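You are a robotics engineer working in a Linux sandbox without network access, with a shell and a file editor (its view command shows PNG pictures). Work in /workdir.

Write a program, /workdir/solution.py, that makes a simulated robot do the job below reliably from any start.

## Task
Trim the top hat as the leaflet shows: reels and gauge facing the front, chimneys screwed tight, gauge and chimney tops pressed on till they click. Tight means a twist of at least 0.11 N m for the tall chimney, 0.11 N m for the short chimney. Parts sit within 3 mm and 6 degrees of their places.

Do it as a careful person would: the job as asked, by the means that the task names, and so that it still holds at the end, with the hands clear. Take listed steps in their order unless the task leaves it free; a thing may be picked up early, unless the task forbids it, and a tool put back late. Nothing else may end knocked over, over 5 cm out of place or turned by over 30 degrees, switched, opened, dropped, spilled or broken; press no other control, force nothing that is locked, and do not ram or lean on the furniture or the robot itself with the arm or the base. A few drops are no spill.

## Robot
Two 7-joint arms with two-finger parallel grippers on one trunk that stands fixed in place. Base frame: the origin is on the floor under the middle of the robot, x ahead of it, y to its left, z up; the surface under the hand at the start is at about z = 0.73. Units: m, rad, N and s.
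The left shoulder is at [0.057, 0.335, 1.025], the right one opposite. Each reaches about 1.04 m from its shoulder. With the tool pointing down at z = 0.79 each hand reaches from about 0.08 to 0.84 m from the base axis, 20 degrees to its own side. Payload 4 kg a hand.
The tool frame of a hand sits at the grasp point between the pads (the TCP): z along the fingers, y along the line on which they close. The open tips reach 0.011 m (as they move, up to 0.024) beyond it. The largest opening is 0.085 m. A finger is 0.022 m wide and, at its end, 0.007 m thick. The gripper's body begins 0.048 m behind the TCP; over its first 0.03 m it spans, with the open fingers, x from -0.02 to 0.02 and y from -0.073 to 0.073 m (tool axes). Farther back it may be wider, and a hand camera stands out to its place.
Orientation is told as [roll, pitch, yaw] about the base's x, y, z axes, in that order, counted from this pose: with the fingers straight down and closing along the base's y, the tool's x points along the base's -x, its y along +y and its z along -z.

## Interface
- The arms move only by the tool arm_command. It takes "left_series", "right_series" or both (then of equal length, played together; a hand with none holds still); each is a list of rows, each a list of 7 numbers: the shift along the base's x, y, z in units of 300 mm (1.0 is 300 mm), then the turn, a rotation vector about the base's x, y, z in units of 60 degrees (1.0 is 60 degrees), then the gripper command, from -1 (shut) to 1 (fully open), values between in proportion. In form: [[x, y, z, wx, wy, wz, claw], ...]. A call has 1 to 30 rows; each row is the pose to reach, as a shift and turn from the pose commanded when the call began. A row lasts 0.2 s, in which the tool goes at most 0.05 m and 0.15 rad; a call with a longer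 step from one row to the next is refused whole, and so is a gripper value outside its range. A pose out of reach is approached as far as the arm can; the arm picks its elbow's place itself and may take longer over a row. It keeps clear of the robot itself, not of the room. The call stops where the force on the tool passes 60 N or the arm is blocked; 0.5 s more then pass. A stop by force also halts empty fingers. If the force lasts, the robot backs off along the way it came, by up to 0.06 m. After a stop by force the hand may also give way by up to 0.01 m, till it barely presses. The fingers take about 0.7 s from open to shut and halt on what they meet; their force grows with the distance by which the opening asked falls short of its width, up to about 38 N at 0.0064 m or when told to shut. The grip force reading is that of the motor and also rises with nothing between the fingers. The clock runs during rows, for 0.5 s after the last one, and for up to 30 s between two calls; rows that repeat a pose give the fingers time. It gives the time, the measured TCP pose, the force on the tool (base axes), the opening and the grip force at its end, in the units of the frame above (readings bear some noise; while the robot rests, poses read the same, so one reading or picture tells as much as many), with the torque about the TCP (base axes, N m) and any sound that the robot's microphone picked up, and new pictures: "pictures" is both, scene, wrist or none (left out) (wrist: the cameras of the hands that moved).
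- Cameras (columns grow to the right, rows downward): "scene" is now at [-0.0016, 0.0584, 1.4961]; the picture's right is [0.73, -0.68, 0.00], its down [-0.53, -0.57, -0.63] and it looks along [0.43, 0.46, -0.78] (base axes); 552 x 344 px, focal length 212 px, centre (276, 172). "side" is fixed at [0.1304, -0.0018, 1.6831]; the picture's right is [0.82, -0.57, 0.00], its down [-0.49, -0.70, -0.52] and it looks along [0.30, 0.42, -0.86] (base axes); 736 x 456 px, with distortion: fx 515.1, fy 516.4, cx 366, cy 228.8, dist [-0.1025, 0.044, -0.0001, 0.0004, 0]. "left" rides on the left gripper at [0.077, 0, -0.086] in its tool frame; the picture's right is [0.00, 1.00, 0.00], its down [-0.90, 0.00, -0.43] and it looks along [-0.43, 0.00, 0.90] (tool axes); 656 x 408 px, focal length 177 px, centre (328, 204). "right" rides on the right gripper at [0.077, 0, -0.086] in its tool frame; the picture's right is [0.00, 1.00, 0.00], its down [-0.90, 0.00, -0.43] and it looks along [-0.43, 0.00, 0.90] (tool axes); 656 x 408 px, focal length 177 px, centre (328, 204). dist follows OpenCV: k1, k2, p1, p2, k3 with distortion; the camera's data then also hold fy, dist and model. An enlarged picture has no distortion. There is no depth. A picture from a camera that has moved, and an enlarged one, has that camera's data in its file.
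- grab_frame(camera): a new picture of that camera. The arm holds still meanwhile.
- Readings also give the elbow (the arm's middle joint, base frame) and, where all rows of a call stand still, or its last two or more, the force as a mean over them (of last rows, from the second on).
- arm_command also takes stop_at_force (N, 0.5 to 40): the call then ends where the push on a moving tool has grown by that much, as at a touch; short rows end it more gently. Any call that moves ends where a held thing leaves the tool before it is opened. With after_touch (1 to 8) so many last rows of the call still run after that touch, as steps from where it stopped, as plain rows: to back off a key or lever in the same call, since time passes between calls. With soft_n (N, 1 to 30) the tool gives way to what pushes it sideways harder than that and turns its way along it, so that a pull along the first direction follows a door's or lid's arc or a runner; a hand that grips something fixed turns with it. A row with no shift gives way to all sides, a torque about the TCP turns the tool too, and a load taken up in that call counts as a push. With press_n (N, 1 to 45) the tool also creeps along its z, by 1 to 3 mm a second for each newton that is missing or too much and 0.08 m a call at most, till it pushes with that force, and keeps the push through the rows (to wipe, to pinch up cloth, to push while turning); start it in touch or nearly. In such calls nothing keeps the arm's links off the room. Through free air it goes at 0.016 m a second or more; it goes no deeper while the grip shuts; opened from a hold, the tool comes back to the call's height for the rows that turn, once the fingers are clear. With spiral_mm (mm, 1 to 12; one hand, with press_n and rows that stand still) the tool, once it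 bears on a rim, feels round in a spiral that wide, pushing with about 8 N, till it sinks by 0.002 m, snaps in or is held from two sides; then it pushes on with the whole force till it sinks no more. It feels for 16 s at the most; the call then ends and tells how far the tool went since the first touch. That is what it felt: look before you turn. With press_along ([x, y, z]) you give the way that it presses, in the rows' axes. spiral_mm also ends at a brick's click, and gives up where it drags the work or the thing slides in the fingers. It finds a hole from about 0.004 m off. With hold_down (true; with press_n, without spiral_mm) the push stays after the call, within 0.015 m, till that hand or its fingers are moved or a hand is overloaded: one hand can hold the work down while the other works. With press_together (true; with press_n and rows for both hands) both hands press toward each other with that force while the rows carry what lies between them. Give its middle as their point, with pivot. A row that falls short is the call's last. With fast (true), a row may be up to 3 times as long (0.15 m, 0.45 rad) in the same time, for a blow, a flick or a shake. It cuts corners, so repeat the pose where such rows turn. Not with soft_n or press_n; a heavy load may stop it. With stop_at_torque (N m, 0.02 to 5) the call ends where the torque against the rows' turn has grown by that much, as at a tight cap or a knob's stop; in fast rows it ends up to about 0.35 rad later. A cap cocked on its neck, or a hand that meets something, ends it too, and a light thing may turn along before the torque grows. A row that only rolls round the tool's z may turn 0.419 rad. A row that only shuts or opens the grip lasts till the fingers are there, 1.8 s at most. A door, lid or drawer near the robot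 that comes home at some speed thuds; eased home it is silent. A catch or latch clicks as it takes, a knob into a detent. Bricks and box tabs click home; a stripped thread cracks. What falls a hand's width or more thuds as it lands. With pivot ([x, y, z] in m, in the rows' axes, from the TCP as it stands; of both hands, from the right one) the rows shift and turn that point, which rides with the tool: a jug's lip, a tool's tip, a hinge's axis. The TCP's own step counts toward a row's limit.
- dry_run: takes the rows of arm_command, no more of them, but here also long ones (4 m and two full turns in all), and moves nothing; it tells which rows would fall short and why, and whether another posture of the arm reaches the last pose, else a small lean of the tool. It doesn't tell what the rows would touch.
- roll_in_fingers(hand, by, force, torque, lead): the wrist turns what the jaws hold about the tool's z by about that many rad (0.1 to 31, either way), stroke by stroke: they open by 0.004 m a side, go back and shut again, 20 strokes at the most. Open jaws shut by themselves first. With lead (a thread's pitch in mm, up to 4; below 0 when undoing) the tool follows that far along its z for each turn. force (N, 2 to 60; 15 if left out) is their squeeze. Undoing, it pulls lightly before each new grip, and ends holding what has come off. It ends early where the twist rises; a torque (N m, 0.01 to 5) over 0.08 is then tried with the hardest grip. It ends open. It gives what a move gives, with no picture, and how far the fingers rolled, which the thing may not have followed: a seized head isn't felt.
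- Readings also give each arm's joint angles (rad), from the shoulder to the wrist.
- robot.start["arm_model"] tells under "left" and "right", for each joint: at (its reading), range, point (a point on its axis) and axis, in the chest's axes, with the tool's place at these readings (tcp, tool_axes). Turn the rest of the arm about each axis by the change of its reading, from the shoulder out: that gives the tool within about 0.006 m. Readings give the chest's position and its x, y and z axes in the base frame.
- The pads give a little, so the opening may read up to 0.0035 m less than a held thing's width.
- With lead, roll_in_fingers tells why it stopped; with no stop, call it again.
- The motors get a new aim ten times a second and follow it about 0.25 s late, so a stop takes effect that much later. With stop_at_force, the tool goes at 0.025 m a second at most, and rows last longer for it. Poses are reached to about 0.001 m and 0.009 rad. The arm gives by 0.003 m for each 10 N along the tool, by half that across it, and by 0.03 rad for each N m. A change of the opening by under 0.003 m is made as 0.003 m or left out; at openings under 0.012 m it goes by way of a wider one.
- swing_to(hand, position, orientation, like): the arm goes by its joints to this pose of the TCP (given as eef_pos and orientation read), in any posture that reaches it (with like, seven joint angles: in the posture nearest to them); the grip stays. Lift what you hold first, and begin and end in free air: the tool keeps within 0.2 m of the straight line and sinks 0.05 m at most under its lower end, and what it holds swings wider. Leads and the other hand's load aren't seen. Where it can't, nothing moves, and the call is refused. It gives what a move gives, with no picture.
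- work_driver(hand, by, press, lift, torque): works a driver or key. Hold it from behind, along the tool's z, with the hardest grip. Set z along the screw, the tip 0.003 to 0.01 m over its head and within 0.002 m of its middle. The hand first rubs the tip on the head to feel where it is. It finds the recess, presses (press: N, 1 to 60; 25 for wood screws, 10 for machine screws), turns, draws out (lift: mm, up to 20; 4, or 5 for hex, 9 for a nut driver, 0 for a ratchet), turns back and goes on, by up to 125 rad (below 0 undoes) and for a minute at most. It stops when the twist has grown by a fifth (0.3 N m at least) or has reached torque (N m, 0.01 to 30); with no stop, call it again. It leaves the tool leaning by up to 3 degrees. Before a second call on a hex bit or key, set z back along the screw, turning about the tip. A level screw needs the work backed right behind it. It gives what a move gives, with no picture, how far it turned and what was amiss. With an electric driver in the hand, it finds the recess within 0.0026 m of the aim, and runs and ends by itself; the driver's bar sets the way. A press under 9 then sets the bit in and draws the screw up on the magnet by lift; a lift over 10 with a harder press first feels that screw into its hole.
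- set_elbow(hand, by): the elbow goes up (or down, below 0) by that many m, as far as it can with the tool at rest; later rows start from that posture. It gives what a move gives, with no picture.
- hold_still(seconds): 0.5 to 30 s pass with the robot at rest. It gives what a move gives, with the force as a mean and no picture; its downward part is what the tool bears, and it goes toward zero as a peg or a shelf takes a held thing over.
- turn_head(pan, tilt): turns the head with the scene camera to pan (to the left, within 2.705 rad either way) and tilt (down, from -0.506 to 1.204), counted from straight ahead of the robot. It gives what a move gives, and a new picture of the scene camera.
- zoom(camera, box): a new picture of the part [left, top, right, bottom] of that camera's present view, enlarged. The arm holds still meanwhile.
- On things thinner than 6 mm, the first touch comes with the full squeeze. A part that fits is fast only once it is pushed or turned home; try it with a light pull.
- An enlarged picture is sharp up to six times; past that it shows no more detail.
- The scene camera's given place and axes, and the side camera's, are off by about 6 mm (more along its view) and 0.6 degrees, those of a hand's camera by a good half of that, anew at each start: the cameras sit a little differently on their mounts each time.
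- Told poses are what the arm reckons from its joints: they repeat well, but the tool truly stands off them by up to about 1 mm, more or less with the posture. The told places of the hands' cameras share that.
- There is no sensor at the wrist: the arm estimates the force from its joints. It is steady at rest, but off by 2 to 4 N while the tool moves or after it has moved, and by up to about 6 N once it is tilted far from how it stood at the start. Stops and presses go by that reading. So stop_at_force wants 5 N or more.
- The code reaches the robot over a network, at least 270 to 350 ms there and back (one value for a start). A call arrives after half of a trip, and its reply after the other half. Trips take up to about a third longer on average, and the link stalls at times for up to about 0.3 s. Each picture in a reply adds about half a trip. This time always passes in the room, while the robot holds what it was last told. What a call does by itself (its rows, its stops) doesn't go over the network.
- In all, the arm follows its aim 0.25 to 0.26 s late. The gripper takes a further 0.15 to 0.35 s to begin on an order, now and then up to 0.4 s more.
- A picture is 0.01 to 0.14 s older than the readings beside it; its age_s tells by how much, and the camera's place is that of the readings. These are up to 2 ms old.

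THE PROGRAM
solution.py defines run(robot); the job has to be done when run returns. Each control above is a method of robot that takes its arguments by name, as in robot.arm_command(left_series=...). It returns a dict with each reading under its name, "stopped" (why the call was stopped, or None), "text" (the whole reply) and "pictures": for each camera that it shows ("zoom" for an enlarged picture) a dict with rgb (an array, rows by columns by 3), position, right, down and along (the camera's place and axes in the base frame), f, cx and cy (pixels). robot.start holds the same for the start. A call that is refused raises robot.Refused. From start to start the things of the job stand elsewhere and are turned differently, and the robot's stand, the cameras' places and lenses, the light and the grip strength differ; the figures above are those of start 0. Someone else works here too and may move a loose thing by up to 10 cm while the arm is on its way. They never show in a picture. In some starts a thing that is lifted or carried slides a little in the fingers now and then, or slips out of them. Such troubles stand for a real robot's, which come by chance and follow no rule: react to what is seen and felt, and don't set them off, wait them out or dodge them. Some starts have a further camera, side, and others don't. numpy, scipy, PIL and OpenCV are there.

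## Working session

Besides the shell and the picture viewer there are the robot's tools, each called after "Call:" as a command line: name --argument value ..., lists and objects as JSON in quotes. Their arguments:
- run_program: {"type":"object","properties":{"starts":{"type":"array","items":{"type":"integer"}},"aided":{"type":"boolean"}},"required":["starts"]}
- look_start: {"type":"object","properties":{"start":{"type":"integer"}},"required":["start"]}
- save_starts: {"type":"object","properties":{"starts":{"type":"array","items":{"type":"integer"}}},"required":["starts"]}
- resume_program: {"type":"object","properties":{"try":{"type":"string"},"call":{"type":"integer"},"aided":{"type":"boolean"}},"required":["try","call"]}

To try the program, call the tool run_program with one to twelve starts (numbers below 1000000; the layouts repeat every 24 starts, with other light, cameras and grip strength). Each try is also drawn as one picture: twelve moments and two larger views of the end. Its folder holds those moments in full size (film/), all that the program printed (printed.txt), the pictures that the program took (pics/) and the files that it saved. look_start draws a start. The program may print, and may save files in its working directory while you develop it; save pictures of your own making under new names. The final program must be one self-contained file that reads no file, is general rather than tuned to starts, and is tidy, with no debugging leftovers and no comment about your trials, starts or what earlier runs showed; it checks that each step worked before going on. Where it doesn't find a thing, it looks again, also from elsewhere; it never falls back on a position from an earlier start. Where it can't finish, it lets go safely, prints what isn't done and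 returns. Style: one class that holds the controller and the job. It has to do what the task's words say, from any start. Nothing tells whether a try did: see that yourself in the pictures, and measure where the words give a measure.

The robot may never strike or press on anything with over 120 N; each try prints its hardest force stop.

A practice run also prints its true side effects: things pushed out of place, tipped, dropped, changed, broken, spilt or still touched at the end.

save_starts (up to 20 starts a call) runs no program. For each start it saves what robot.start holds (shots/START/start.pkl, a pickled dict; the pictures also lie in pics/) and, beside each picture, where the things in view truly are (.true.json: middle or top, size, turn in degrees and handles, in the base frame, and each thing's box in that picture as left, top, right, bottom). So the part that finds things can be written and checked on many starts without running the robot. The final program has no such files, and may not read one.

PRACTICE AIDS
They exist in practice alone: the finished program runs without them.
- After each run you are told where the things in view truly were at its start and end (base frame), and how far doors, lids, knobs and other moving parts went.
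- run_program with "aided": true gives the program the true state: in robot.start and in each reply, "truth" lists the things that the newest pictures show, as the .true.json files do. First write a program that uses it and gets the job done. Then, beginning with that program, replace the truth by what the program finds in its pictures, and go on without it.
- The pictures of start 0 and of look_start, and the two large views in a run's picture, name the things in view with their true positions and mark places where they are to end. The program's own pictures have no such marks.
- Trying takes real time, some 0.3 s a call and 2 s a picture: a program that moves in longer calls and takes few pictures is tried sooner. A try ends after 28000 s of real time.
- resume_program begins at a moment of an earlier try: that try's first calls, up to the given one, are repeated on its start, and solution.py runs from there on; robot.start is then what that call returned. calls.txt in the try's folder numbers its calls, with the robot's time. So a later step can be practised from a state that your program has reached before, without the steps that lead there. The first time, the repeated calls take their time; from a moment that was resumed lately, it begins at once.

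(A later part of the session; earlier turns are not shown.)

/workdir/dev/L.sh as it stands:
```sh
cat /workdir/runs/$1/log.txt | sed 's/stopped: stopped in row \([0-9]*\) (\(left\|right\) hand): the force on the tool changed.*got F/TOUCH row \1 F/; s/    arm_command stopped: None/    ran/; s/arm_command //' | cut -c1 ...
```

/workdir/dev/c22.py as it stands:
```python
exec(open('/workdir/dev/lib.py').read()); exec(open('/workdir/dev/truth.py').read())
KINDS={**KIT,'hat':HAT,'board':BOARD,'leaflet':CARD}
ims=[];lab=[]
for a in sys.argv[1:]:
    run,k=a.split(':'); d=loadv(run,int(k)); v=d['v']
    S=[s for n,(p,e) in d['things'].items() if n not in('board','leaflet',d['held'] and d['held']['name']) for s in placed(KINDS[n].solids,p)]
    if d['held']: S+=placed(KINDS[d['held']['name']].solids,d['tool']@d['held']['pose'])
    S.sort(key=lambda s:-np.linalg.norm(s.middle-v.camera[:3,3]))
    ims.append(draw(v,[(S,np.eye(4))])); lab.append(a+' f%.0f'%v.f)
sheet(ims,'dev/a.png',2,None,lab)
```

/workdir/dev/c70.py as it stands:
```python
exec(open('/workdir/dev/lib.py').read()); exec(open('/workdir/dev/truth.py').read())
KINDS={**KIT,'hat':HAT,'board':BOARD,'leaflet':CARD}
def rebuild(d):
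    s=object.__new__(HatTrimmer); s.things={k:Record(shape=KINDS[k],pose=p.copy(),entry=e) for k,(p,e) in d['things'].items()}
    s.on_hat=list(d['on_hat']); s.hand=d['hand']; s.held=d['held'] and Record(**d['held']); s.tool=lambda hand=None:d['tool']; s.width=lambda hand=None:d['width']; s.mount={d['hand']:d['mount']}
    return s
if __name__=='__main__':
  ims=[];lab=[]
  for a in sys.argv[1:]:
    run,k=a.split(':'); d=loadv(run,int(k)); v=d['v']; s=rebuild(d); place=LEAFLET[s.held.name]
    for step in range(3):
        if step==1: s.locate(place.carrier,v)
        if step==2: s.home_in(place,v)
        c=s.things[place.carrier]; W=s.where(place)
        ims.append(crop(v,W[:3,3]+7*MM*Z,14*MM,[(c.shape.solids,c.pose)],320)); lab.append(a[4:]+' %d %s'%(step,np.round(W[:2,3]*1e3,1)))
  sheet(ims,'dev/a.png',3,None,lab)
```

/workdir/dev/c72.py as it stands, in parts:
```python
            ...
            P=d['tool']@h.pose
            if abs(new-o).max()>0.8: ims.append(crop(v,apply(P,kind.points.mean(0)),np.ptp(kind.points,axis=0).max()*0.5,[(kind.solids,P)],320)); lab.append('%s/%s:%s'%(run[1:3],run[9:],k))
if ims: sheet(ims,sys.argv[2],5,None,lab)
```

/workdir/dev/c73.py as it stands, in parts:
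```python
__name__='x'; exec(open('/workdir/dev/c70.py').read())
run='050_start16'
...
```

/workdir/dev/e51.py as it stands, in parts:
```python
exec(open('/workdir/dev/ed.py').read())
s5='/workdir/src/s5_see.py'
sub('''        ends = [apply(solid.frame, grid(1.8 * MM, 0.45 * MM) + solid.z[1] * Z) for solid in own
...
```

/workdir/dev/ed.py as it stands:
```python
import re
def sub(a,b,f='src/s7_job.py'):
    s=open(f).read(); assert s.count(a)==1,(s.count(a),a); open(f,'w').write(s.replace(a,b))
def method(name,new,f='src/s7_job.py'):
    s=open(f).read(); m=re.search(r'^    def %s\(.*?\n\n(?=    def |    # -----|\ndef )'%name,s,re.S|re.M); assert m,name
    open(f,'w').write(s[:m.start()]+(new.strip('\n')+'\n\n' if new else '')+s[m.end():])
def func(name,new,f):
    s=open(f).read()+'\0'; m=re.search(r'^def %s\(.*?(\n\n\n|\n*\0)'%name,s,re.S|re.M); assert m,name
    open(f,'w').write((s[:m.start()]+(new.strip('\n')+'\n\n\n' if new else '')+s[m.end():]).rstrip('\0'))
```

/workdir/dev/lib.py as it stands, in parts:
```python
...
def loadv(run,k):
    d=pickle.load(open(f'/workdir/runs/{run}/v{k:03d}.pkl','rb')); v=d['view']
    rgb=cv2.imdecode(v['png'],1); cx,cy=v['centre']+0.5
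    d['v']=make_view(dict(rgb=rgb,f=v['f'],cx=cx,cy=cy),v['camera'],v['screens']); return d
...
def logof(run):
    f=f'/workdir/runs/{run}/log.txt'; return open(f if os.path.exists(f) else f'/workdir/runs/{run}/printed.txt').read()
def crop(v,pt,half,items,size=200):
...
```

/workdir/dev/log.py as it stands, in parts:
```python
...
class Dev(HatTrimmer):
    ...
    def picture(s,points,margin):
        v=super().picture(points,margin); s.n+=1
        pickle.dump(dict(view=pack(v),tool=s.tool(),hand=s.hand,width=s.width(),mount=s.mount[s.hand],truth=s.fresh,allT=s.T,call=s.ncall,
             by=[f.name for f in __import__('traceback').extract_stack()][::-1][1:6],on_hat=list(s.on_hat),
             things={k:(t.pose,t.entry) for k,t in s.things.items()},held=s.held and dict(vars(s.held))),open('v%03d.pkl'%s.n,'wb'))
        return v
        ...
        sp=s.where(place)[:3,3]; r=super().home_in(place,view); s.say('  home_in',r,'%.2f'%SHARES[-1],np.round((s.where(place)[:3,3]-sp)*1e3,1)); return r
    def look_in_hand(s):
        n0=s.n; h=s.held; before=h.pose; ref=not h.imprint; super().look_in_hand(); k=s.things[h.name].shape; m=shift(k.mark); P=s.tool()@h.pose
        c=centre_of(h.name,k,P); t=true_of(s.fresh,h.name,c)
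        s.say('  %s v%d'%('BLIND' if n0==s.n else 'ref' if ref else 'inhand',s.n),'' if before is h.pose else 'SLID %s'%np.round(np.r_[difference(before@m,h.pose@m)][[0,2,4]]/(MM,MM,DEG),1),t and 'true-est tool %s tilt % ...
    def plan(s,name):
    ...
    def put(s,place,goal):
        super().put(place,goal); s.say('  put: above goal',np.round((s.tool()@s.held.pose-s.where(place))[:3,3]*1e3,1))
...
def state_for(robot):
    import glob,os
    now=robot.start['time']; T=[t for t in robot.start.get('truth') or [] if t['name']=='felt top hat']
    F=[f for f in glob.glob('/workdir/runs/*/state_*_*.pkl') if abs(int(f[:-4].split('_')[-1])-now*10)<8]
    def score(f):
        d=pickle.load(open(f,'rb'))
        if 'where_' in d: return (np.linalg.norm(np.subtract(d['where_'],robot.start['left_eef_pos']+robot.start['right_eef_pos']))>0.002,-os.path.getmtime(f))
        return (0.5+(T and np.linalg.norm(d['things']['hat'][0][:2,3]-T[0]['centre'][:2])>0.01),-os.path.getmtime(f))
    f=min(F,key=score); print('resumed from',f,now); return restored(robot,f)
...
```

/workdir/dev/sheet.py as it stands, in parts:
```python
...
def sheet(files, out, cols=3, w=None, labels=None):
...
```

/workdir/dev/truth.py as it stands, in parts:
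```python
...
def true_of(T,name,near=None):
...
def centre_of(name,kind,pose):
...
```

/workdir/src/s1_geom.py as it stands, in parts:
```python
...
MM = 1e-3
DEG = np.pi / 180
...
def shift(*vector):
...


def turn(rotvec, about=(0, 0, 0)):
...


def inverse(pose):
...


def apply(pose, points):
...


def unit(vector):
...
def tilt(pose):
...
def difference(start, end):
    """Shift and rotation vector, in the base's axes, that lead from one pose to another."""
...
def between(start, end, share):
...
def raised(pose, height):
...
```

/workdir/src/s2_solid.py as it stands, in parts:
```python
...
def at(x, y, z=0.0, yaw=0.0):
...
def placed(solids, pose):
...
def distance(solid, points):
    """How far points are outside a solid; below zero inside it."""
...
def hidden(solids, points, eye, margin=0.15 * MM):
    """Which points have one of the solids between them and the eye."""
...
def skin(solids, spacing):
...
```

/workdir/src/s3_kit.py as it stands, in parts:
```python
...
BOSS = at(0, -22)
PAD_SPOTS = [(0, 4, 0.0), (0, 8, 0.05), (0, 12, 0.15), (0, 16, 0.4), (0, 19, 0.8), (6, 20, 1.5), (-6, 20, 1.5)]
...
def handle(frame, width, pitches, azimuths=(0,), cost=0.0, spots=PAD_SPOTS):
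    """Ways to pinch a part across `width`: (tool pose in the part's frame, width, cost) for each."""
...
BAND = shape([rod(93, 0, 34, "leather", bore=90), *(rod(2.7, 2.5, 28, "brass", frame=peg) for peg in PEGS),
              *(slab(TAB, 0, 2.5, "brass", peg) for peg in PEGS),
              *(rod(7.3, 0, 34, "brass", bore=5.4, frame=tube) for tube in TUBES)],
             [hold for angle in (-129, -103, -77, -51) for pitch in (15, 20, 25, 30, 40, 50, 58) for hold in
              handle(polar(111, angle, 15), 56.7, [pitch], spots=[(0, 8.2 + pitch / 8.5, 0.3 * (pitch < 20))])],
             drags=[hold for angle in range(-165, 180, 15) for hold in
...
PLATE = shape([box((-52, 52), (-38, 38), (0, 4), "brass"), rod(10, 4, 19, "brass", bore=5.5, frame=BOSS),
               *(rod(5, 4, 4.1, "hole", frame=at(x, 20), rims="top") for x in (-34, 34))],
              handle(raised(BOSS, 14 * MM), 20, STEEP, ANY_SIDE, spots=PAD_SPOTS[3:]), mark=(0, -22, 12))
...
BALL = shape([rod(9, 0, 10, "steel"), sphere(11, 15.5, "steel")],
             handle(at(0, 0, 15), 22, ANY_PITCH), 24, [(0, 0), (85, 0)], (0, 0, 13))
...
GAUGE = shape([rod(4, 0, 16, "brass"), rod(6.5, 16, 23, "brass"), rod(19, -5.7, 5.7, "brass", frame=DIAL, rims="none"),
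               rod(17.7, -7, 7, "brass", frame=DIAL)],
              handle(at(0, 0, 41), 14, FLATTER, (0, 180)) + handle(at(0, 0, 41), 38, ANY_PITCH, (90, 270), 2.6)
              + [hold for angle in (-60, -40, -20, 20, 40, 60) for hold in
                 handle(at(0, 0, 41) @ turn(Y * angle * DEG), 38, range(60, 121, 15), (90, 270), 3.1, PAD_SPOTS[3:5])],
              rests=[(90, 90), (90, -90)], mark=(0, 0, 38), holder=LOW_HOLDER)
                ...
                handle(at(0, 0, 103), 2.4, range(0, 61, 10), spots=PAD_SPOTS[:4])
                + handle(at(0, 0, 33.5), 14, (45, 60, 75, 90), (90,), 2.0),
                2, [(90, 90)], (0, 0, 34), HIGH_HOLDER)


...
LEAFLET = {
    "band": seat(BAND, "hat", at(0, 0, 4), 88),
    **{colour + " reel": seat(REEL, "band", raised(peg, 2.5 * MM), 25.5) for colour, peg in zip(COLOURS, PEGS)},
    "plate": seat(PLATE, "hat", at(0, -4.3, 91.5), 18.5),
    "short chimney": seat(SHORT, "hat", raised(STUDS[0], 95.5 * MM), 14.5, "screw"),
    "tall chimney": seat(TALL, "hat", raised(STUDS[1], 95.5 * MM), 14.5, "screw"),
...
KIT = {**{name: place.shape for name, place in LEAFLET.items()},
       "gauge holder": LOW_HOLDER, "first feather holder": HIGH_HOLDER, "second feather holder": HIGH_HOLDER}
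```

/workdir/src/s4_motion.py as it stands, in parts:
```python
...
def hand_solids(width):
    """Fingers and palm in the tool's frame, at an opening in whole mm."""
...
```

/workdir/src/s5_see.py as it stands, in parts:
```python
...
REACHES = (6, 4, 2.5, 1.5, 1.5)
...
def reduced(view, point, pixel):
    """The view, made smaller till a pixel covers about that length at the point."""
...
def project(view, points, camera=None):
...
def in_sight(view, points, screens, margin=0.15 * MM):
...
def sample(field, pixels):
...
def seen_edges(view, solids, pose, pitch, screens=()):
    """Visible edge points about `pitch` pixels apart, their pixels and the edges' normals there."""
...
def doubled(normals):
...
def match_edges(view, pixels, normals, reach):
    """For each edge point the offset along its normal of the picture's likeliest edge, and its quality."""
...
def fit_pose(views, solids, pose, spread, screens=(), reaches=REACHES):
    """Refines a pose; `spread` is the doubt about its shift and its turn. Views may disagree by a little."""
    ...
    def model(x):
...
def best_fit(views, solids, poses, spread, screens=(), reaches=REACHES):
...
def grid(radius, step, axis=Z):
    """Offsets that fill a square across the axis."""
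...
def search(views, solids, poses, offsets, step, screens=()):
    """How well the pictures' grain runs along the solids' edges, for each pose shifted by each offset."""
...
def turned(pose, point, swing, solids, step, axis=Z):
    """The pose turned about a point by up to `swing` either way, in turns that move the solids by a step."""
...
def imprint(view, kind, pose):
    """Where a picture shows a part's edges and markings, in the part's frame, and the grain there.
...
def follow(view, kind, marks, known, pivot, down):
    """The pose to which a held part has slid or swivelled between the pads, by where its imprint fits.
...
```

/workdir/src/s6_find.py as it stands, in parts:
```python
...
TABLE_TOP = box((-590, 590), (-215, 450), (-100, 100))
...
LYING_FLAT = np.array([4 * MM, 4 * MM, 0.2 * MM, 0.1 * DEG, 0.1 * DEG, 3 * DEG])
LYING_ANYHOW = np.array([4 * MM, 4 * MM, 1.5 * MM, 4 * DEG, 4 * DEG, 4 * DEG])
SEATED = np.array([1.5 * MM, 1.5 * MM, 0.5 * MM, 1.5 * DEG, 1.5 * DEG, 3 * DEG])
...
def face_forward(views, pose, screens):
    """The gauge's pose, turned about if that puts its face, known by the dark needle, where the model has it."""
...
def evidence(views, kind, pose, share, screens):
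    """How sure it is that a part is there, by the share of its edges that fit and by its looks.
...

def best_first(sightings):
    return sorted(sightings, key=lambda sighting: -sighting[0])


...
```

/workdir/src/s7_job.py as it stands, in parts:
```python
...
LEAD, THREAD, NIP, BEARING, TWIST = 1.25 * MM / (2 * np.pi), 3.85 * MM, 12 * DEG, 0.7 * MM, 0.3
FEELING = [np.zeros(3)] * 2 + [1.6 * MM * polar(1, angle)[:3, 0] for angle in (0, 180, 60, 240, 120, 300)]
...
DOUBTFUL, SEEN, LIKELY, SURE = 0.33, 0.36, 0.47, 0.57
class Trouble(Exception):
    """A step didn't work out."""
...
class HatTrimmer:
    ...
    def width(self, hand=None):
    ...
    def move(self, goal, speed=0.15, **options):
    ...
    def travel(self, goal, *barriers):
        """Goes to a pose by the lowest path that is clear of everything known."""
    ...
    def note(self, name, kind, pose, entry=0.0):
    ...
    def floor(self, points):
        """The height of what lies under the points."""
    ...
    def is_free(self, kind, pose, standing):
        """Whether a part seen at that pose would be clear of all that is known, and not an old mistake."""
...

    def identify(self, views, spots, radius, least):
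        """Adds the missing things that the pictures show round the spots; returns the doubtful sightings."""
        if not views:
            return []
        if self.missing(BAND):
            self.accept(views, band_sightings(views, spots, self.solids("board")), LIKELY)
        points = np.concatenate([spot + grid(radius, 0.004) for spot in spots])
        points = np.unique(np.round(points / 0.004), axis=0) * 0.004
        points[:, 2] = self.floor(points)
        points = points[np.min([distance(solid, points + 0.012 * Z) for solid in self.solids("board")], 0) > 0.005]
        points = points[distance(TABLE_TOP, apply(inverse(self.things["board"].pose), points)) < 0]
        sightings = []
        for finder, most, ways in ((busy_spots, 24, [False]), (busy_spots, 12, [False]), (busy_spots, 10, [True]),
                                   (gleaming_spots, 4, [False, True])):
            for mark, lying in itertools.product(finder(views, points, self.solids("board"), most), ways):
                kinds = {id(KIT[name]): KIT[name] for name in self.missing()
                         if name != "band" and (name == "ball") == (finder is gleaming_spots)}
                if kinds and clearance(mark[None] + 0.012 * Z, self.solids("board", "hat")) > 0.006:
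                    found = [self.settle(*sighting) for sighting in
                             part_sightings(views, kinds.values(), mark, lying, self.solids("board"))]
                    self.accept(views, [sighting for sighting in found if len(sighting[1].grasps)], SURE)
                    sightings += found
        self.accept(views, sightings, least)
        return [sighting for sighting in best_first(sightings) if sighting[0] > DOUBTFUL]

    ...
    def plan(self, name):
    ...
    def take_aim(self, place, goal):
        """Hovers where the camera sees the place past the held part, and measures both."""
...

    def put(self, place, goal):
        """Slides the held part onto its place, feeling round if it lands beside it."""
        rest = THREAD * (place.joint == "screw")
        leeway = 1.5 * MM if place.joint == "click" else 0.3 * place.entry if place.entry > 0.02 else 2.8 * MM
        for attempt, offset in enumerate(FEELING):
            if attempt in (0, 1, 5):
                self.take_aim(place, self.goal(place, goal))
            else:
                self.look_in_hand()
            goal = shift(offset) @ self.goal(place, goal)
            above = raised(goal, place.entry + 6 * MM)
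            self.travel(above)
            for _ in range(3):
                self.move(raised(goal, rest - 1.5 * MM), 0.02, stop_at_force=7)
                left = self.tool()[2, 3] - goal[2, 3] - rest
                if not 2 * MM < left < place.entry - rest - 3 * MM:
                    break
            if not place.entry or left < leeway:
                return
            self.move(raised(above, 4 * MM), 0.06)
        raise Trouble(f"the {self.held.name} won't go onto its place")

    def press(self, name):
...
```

View /workdir/dev/a.png

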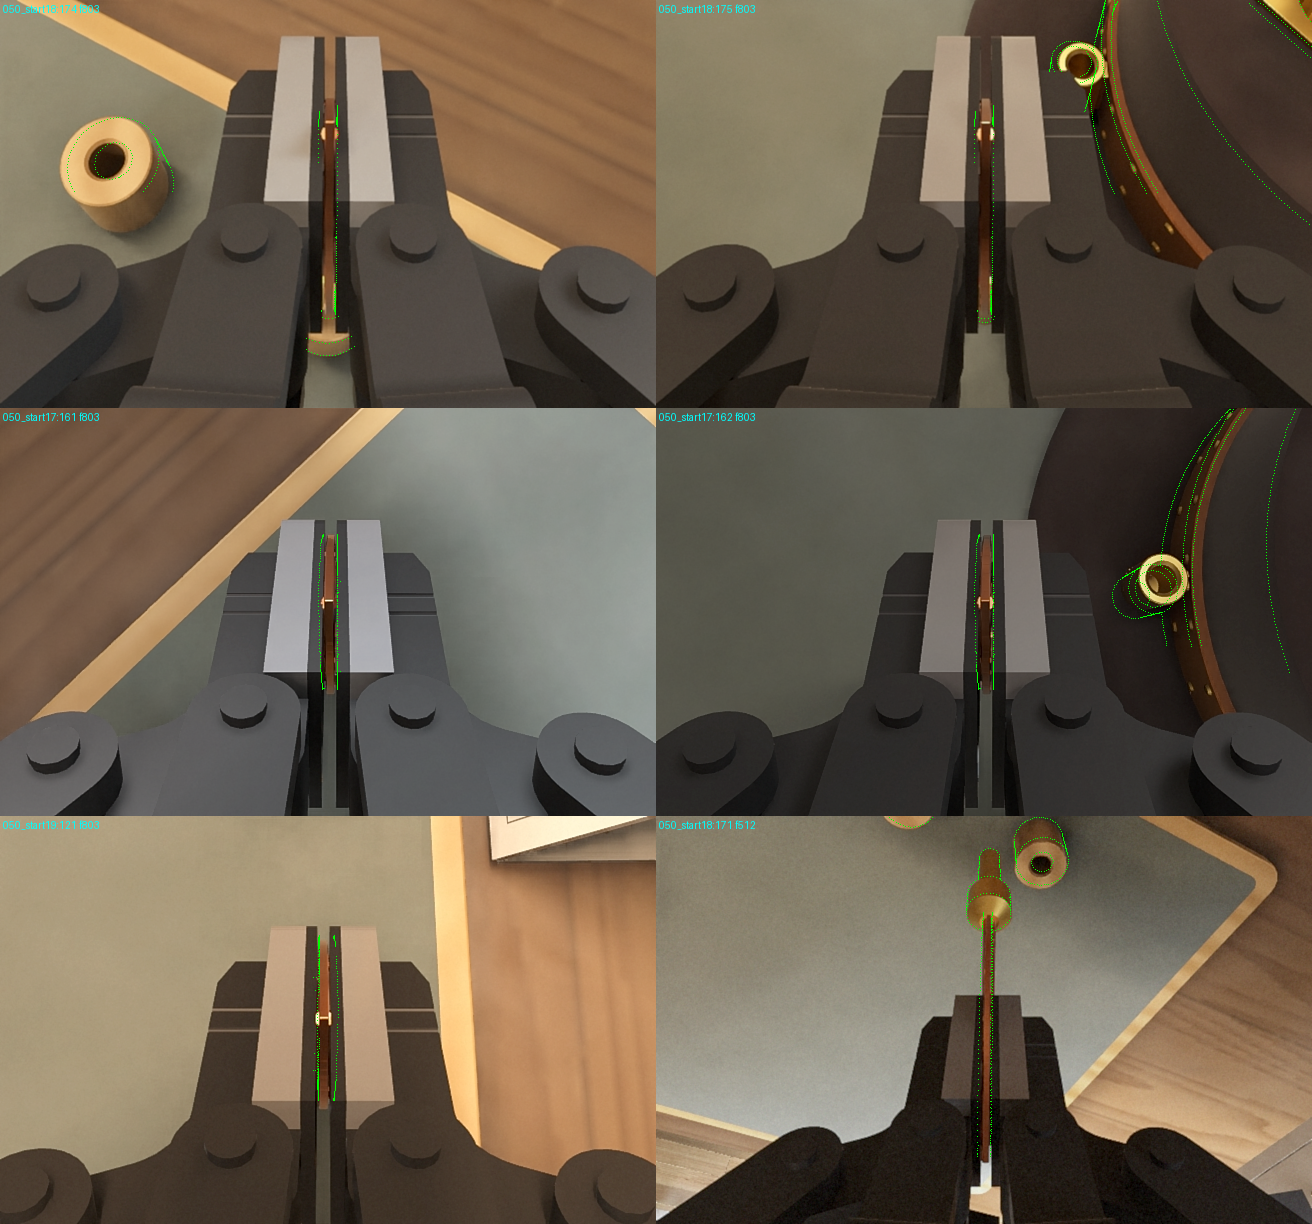

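```bash
cd /workdir; cat > dev/e52.py <<'E'
exec(open('/workdir/dev/ed.py').read())
s5='/workdir/src/s5_see.py'
func('imprint','''def imprint(view, kind, pose, screens):
    """Where a picture shows a part's edges and markings, in the part's frame, and the grain there.

    Edges behind the screens are taken from the model. None if too little of the part shows.
    """
    view, solids = reduced(view, apply(pose, kind.mark), 0.5 * MM), placed(kind.solids, pose)
    rims, pixels, normals = seen_edges(view, kind.solids, pose, 3 if kind is BAND else 1)
    keep = in_sight(view, rims, (), -1.5 * MM)
    if keep.sum() < 100:
        return None
    rims, normals = rims[keep], normals[keep]
    offset, quality = match_edges(view, pixels[keep], normals, 2.5)
    covered = hidden(screens, rims, view.camera[:3, 3], -MM)
    offset[covered], quality[covered] = 0.0, 0.6
    depth = apply(inverse(view.camera), rims)[:, 2]
    rims += ((offset * depth / view.f)[:, None] * normals) @ view.camera[:3, :2].T
    faces = skin(solids, (1.2 if kind is BAND else 0.6) * MM)
    faces = faces[in_sight(view, faces, solids) & in_sight(view, faces, screens, -1.5 * MM)]
    faces = faces[np.unique(np.round(project(view, faces)), axis=0, return_index=True)[1]]
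    grain = sample(view.grain, project(view, faces)[:, None])[:, 0]
    best = np.argsort(-np.linalg.norm(grain, axis=1))[:min(500, len(faces) // 2)]
    points, grain = np.vstack([rims, faces[best]]), np.vstack([doubled(normals) * quality[:, None], grain[best]])
    strong = np.linalg.norm(grain, axis=1) > 0.2
    return Record(points=apply(inverse(pose), points[strong]), grain=grain[strong]) if strong.sum() > 50 else None
''',s5)
func('follow','''def follow(view, kind, marks, known, down):
    """The pose to which a held part has slid or swivelled between the pads, by where its imprint fits.

    down: the way of the part's weight, along which it slides farthest; zero if it has been pushed instead.
    """
    view, pivot = reduced(view, apply(known, kind.mark), 0.5 * MM), 12 * MM * Z
    steadiness = 0.2 + 20 * max((apply(known, kind.mark) - pivot) @ down, 0)

    def fits(pose, offsets):
        pixels = project(view, apply(pose, marks.points) + offsets[:, None])
        return sample(view.grain, pixels).reshape(len(offsets), -1) @ marks.grain.ravel() / np.sum(marks.grain ** 2)

    def rarity(offsets):
        along = offsets @ down
        across = np.linalg.norm(offsets - along[:, None] * down, axis=1)
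        return np.minimum(10 * np.hypot(along, across), np.maximum(2 * along, -5 * along) + 25 * across)

    wide, pose, still = grid(0.03, 0.7 * MM, Y), known, np.zeros((1, 3))
    if fits(known, still) > 0.9:
        return known
    for offsets, step, swing in ((wide[rarity(wide) < 0.14], 0.7 * MM, (6 if kind is BAND else 25) * DEG),
                                 (grid(MM, 0.2 * MM, Y), 0.2 * MM, 1.5 * DEG)):
        options = turned(pose, pivot, swing, kind.solids, step, Y)
        merit = np.array([fits(option, offsets) - steadiness * np.linalg.norm(difference(pose, option)[1])
                          for option in options])
        which, where = np.unravel_index(np.argmax(merit - rarity(offsets)), merit.shape)
        pose = shift(offsets[where]) @ options[which]
    slide = np.linalg.norm(apply(pose, kind.mark) - apply(known, kind.mark))
    return pose if fits(pose, still) > max(fits(known, still) + min(0.08 + 15 * slide, 0.2), 0.42) else known
''',s5)
method('look_in_hand','''    def look_in_hand(self, pushed=False):
        """Measures how the held part sits in the fingers at the first clear look; later, whether it has slid."""
        held, tool, mount = self.held, self.tool(), self.mount[self.hand]
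        kind, pose, others = self.things[held.name].shape, tool @ held.pose, self.solids(held.name, "board")
        shown = ~hidden(others, apply(pose, (held.imprint or kind).points), (tool @ mount)[:3, 3], -MM)
        if shown.mean() < 0.7:
            return
        view = self.picture(apply(pose, kind.points), 0.02)
        if held.imprint:
            own = Record(**{**vars(view), "camera": mount, "smaller": {}})
            own.screens = hand_solids(round(self.width() / MM))
            marks = Record(points=held.imprint.points[shown], grain=held.imprint.grain[shown])
            pose = tool @ follow(own, kind, marks, held.pose, unit(-tool[2, :3] * (1, 0, 1)) * (not pushed))
        elif kind.fold > 2:
            along = unit(np.cross(tool[:3, 1], Z))
            poses = [shift(along * way * MM) @ pose for way in (range(-6, 7, 2) if kind is BALL else [0])]
            seen, share = best_fit([view], kind.solids, poses, LYING_FLAT / 3, others, REACHES[1:])
            if share > LIKELY:
                pose = between(pose, seen, 1 - 0.5 * MM / max(np.linalg.norm((seen - pose)[:3, 3]), MM))
        if kind is PLATE:
            poses = [pose @ BOSS @ at(0, 0, 0, yaw) @ inverse(BOSS) for yaw in range(-6, 7, 3)]
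            seen, share = best_fit([view], kind.solids, poses, SEATED * (1, 1, 1, 0.5, 0.5, 1), others)
            pose = seen if share > LIKELY else pose
        held.pose = inverse(tool) @ pose
        held.imprint = held.imprint or imprint(view, kind, pose, others)
''')
method('put','''    def put(self, place, goal):
        """Slides the held part onto its place, feeling round if it lands beside it."""
        rest, deep = THREAD * (place.joint == "screw"), place.entry > 0.02
        leeway = 1.5 * MM if place.joint == "click" else 0.3 * place.entry if deep else 2.8 * MM
        for attempt, offset in enumerate(FEELING):
            if attempt in (0, 1, 5):
                self.take_aim(place, self.goal(place, goal))
            unseen_slide = 0.017 * (deep and not self.held.imprint)
            goal = shift(offset) @ self.goal(place, goal)
            above = raised(goal, place.entry + 6 * MM + unseen_slide)
            self.travel(above)
            for _ in range(3):
                self.move(raised(goal, rest - 1.5 * MM), 0.02, stop_at_force=7)
                left = self.tool()[2, 3] - goal[2, 3] - rest
                if not 2 * MM < left < place.entry - rest - 3 * MM:
                    break
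            if not place.entry or left < min(leeway + unseen_slide, place.entry - 3 * MM):
                return
            self.move(raised(above, 4 * MM), 0.06)
            self.look_in_hand(pushed=True)
        raise Trouble(f"the {self.held.name} won't go onto its place")
''')
E
python3 dev/e52.py; sed -i 's/def look_in_hand(s):/def look_in_hand(s,pushed=False):/; s/super().look_in_hand();/super().look_in_hand(pushed);/; s/if before is h.pose else/if np.allclose(before,h.pose,atol=1e-6) else/' dev/log.py
cat > dev/c74.py <<'E'
# replays the in-hand looks of each carry with the present code
__name__='x'; exec(open('/workdir/dev/c70.py').read())
import re
pat=sys.argv[1]; ims=[];lab=[]; most=int(sys.argv[3])
for run in sorted(r for g in sys.argv[4:] for r in glob.glob('/workdir/runs/'+g)):
    run=os.path.basename(run); log=logof(run)
    for part in log.split('BRING ')[1:]:
        if not re.match(pat,part.split('\n')[0]): continue
        h=None; pushed=False; n=0
        for word,k,old in re.findall(r'(TOUCH|ref|inhand)(?: v(\d+) (SLID \[.*?\]|))?',part.replace('stopped in row','TOUCH')):
            if word=='TOUCH': pushed=True; continue
            n+=1
            if n>most: break
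            d=loadv(run,int(k)); v=d['v']; s=rebuild(d); s.picture=lambda *a:v
            if h is None: h=s.held
            s.held=h; before=h.pose; kind=KINDS[h.name]; t0=time.time()
            s.look_in_hand(pushed); m=shift(kind.mark); pushed=False
            new=np.r_[difference(before@m,h.pose@m)]/(MM,MM,MM,DEG,DEG,DEG); P=d['tool']@h.pose
            print(run,k,h.name,word,old,'new',np.round(new,1),h.imprint and len(h.imprint.points),'%.1fs'%(time.time()-t0),flush=True)
            if abs(new).max()>0.5 or old: ims.append(crop(v,apply(P,kind.points.mean(0)),np.ptp(kind.points,axis=0).max()*0.5,[(kind.solids,P)],400)); lab.append('%s/%s:%s'%(run[1:3],run[9:],k))
if ims: sheet(ims[:16],sys.argv[2],4,None,lab)
E
export OMP_NUM_THREADS=1; (time python3 dev/c74.py '.*feather' dev/a.png 4 '050_start1[678]' '050_start21') > dev/o1.txt 2>&1 & python3 dev/c74.py plate dev/b.png 4 '050_start23' '050_start19' '046_start13' '050_start22' ; wait; cat dev/o1.txt
```

```text
046_start13 67 plate ref  new [ 0.2 -0.   0.5  0.1  0.1  0.1] 1172 0.3s
046_start13 68 plate inhand  new [ 0.1  0.1  0.2 -0.2  0.1 -0.1] 1172 0.2s
046_start13 70 plate inhand SLID [ 0.2 -0.7 10.8] new [ 0.   0.2 -1.3 -0.3 11.4 -0.3] 1172 4.6s
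046_start13 72 plate inhand  new [-0.2 -0.1  0.1  0.2  0.1 -0.1] 1172 5.3s
046_start13 74 plate ref  new [ 0.2 -0.   0.7  0.3  0.2  0. ] 1627 0.3s
046_start13 75 plate inhand  new [-0.   0.2  0.3  0.2  0.1  0.1] 1627 0.2s
050_start19 53 plate ref  new [ 0.   0.   0.3  0.1  0.1 -0.1] 1445 0.3s
050_start19 54 plate inhand  new [ 0.  -0.1 -0.  -0.2  0.1  0. ] 1445 0.2s
050_start19 60 plate ref  new [-0.6 -0.3 -0.4 -0.2 -0.  -1. ] 1460 0.4s
050_start22 60 plate ref  new [-0.2 -0.5  0.1 -0.  -0.  -0. ] 1269 0.4s
050_start22 61 plate inhand  new [ 0.1 -0.   0.1 -0.1  0.1  0. ] 1269 0.2s
050_start23 60 plate ref  new [ 0.   0.2  0.5  0.3 -0.4 -1.9] 1244 0.4s
050_start23 61 plate inhand  new [ 0.1 -0.2 -0.3 -0.1  0.1 -0.1] 1244 0.2s
050_start23 63 plate inhand  new [ 0.5  0.4 -0.5  0.   0.1 -1.2] 1244 4.8s
050_start23 65 plate inhand SLID [ 1.  -1.4  0.6] new [ 0.1 -0.1 -0.3 -0.   0.4 -0.2] 1244 0.2s
050_start23 74 plate ref  new [ 0.3  0.  -0.   0.2  0.1 -1.6] 1292 0.3s
050_start16 162 right feather ref  new [ 0.  0.  0. -0. -0. -0.] 1008 0.1s
050_start16 163 right feather inhand SLID [ 5.7 10.5  1.9] new [ 1.4 -0.  21.   0.   1.3 -0. ] 1008 6.4s
050_start16 165 right feather inhand SLID [-0.7 -0.7 -0.6] new [-1.  -0.   0.   0.  -0.5  0. ] 1008 6.4s
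050_start16 167 right feather inhand SLID [-5.9  1.  -4. ] new [-5.5 -0.  -0.9 -0.  -3.6  0. ] 1008 6.1s
050_start17 152 right feather ref  new [-0.  0.  0. -0.  0.  0.] None 0.0s
050_start17 153 right feather ref  new [-0.  0.  0.  0. -0. -0.] None 0.0s
050_start17 157 left feather ref  new [-0.  0.  0.  0. -0.  0.] 1069 0.1s
050_start17 158 left feather inhand  new [-0.  0.  0. -0.  0. -0.] 1069 6.4s
050_start17 161 left feather ref  new [ 0. -0.  0.  0. -0.  0.] None 0.0s
050_start17 162 left feather ref  new [ 0. -0.  0. -0. -0. -0.] None 0.0s
050_start18 165 right feather ref  new [ 0. -0.  0.  0. -0. -0.] None 0.0s
050_start18 166 right feather ref  new [-0.  0.  0.  0. -0. -0.] None 0.0s
050_start18 170 left feather ref  new [-0.  0.  0.  0.  0.  0.] 1075 0.1s
050_start18 171 left feather inhand  new [ 0. -0.  0. -0.  0. -0.] 1075 0.0s
050_start18 174 left feather ref  new [ 0.  0.  0. -0.  0.  0.] None 0.0s
050_start18 175 left feather ref  new [ 0.  0. -0.  0.  0. -0.] None 0.0s
050_start21 126 right feather ref  new [ 0.  0.  0. -0. -0.  0.] 769 0.1s
050_start21 127 right feather inhand  new [ 0.  0. -0.  0.  0. -0.] 769 4.6s
050_start21 131 left feather ref  new [-0.  0.  0.  0. -0. -0.] 231 0.1s
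050_start21 132 left feather inhand SLID [-1.4  0.1 -0.2] new [-0.7 -0.  -0.7  0.   0.  -0. ] 231 1.5s

real	0m33.960s
user	0m28.787s
sys	0m4.681s
```

View /workdir/dev/b.png

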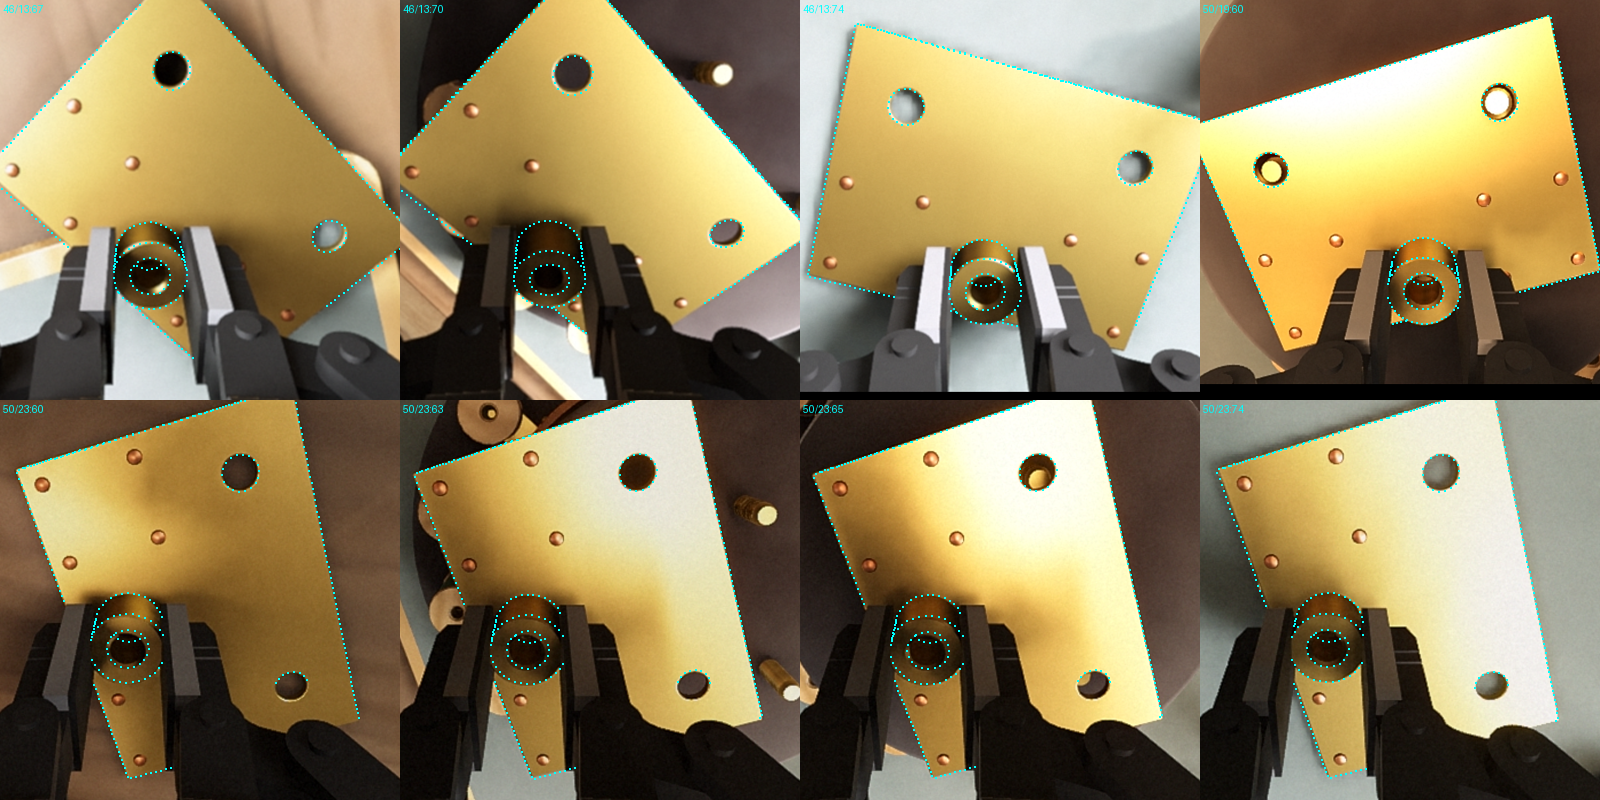

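```bash
cd /workdir; OMP_NUM_THREADS=1 python3 dev/c22.py 050_start23:75 050_start23:76 050_start23:77 050_start16:187 050_start16:188 050_start16:189
```

```text
(no output)
```

View /workdir/dev/a.png

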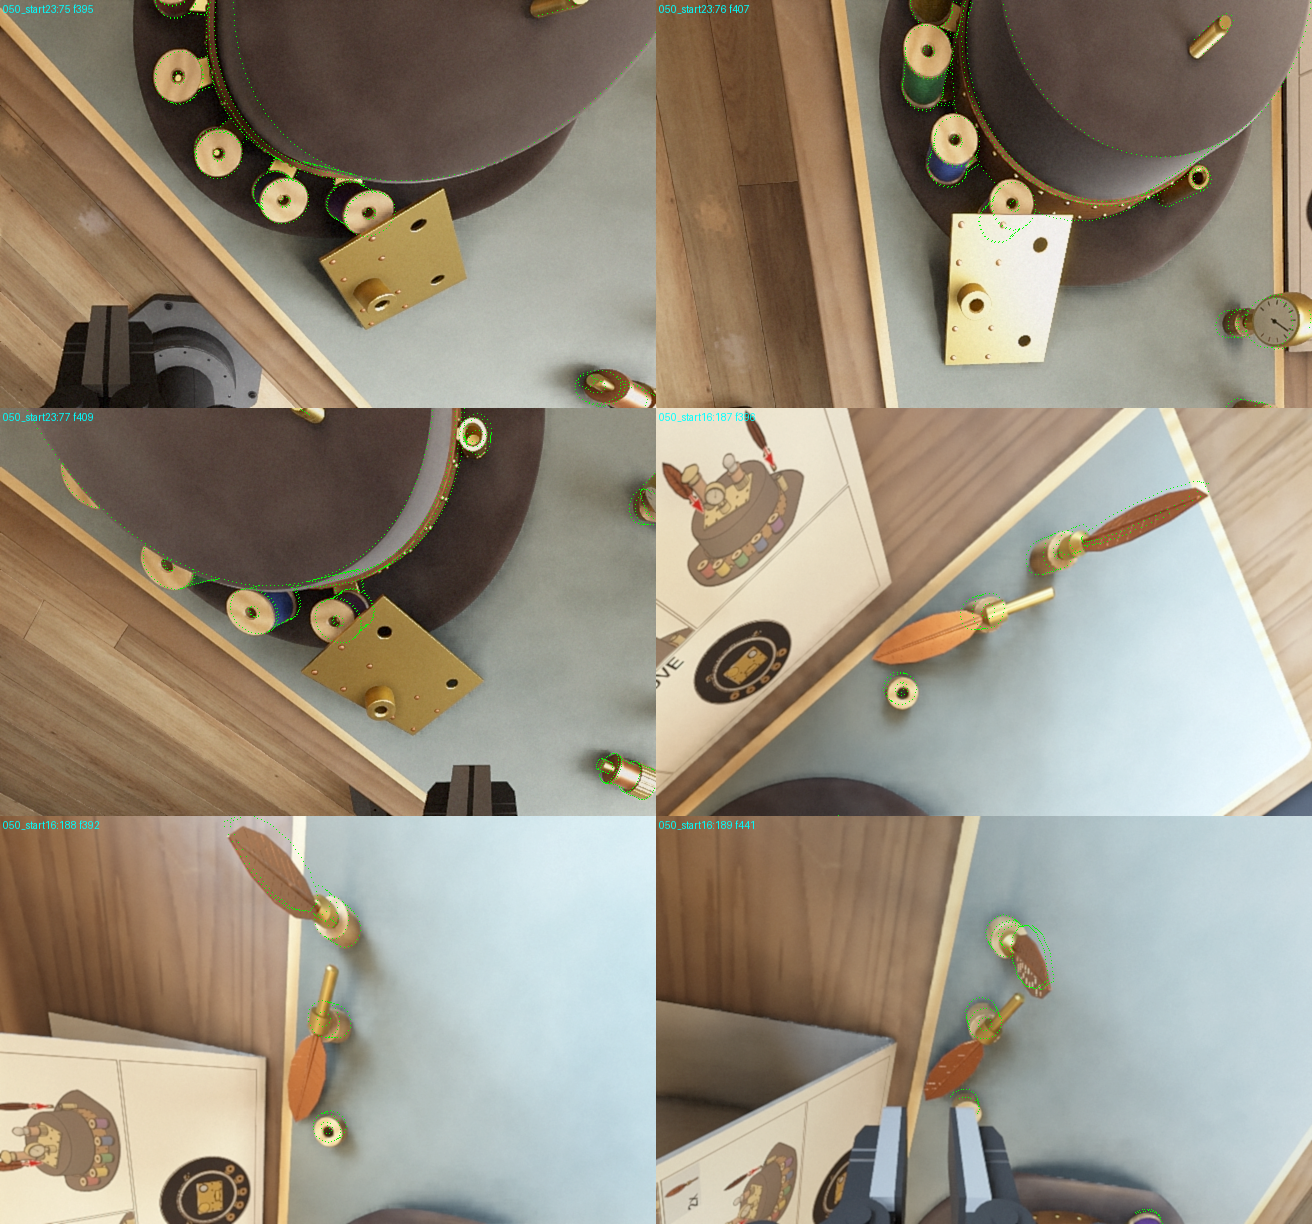

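```bash
cd /workdir; cat > dev/e53.py <<'E'
exec(open('/workdir/dev/ed.py').read())
s6='/workdir/src/s6_find.py'; s3='/workdir/src/s3_kit.py'
sub('''def best_first(sightings):''','''def propped_sightings(views, kind, points, screens):
    """The best fits of a part that leans on something and has its lowest point on the level of one of the points."""
    middle = points.mean(0)
    poses = [at(0, 0, 0, yaw) @ turn(axis * lean * DEG) @ rest for rest in kind.rests for axis in (X, Y)
             for lean in (-45, -30, -15, 15, 30, 45) for yaw in range(0, 360, 9)]
    poses = [shift(middle - apply(pose, kind.points)[:, 2].min() * Z) @ pose for pose in poses]
    scores = search(views, kind.solids, poses, points - middle, 0.005)
    found = []
    for k in np.argsort(-scores.max(1))[:16]:
        pose = shift(points[scores[k].argmax()] - middle) @ poses[k]
        for spread in (2 * LYING_ANYHOW, LYING_ANYHOW):
            pose, share = fit_pose(views, kind.solids, pose, spread, screens, (14, 9, *REACHES))
        pose = face_forward(views, pose, screens) if kind is GAUGE else pose
        shown = max(in_sight(view, apply(pose, kind.points), screens).mean() for view in views)
        found.append((evidence(views, kind, pose, share, screens) * min(2 * shown, 1), kind, pose, False))
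    return found


def best_first(sightings):''',s6)
sub('''                + handle(at(0, 0, 33.5), 14, (45, 60, 75, 90), (90,), 2.0),
''','''                + handle(at(0, 0, 33.5), 14, (45, 60, 75, 90), (90,), 2.0)
                + handle(at(0, 0, 33.5), 14, (45, 60, 75, 90), (30, 60, 120, 150), 4.0, PAD_SPOTS[2:5]),
''',s3)
sub('''    def identify(self, views, spots, radius, least):''','''    def free_floor(self, spots, radius):
        """Points round the spots at which something could lie."""
        points = np.concatenate([spot + grid(radius, 0.004) for spot in spots])
        points = np.unique(np.round(points / 0.004), axis=0) * 0.004
        points[:, 2] = self.floor(points)
        return points[distance(TABLE_TOP, apply(inverse(self.things["board"].pose), points)) < 0]

    def identify(self, views, spots, radius, least):''')
sub('''        points = np.concatenate([spot + grid(radius, 0.004) for spot in spots])
        points = np.unique(np.round(points / 0.004), axis=0) * 0.004
        points[:, 2] = self.floor(points)
        points = points[np.min([distance(solid, points + 0.012 * Z) for solid in self.solids("board")], 0) > 0.005]
        points = points[distance(TABLE_TOP, apply(inverse(self.things["board"].pose), points)) < 0]
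''','''        points = self.free_floor(spots, radius)
        points = points[np.min([distance(solid, points + 0.012 * Z) for solid in self.solids("board")], 0) > 0.005]
''')
E
python3 dev/e53.py
cat > dev/c75.py <<'E'
__name__='x'; exec(open('/workdir/dev/c70.py').read())
import re
ims=[];lab=[]
for a in sys.argv[2:]:
    run,k,name=a.split(':'); k=int(k); D=[loadv(run,k+i) for i in range(3)]; views=[d['v'] for d in D]; s=rebuild(D[0]); s.mistakes=[]
    x,y=map(float,re.search(r'round %d %d \w+ \[ *(\S+) +(\S+) *\]'%(k,k+2),logof(run)).groups())
    spot=apply(s.things['board'].pose,np.array([x,y,0])*MM); kind=KIT[name]; t0=time.time()
    F=best_first(propped_sightings(views,kind,s.free_floor([spot],0.11),s.solids('board')))
    print(a,'%.0fs'%(time.time()-t0),[(round(f[0],2),round(tilt(f[2])/DEG),s.is_free(kind,f[2],False)) for f in F[:6]],np.round(centre_of(name,kind,F[0][2]),3),flush=True)
    for v in views: ims.append(crop(v,apply(F[0][2],kind.mark),0.08,[(kind.solids,F[0][2])],330)); lab.append(a)
    if F[0][0]>LIKELY:
        s.note(name,kind,F[0][2]); s.calibrated=['left','right']; s.balked=[]; t0=time.time()
        try: m=s.plan(name); print('  plan',m.hand,m.width,m.place is LEAFLET[name],'%.1fs'%(time.time()-t0))
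        except Trouble as e: print('  ',e)
sheet(ims,sys.argv[1],3,None,lab)
E
export OMP_NUM_THREADS=1; python3 dev/c75.py dev/a.png 050_start23:75:plate '050_start23:75:right feather' > dev/o1.txt 2>&1 & python3 dev/c75.py dev/b.png '050_start16:187:right feather' 050_start16:187:plate; wait; cat dev/o1.txt
```

```text
050_start16:187:right feather 20s [(np.float64(0.65), 110, True), (np.float64(0.65), 110, True), (np.float64(0.41), 122, np.False_), (np.float64(0.39), 85, np.False_), (np.float64(0.38), 86, np.False_), (np.float64(0.38), 90, np.False_)] [0.531 0.369 0.76 ]
  plan left 0.014 False 0.4s
050_start16:187:plate 31s [(np.float64(0.58), 4, True), (np.float64(0.53), 4, True), (np.float64(0.35), 10, True), (np.float64(0.34), 52, True), (np.float64(0.32), 4, np.False_), (np.float64(0.3), 49, True)] [0.603 0.427 0.765]
050_start23:75:plate 31s [(np.float64(0.71), 26, True), (np.float64(0.71), 26, True), (np.float64(0.71), 26, True), (np.float64(0.71), 26, True), (np.float64(0.71), 26, True), (np.float64(0.71), 26, True)] [ 0.622 -0.12   0.77 ]
  plan right 0.02 True 0.1s
050_start23:75:right feather 20s [(np.float64(0.31), 65, np.False_), (np.float64(0.27), 92, True), (np.float64(0.26), 45, True), (np.float64(0.25), 92, np.False_), (np.float64(0.25), 89, True), (np.float64(0.24), 96, np.False_)] [0.705 0.017 0.773]
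Traceback (most recent call last):
  File "/workdir/dev/c75.py", line 13, in <module>
    try: m=s.plan(name); print('  plan',m.hand,m.width,m.place is LEAFLET[name],'%.1fs'%(time.time()-t0))
           ~~~~~~^^^^^^
  File "/workdir/src/s7_job.py", line 634, in plan
    self.forget(name, apply(self.things[name].pose, self.things[name].shape.mark))
    ~~~~~~~~~~~^^^^^^^^^^^^^^^^^^^^^^^^^^^^^^^^^^^^^^^^^^^^^^^^^^^^^^^^^^^^^^^^^^^
  File "/workdir/src/s7_job.py", line 190, in forget
    self.last_seen[name] = point
    ^^^^^^^^^^^^^^
AttributeError: 'HatTrimmer' object has no attribute 'last_seen'
```

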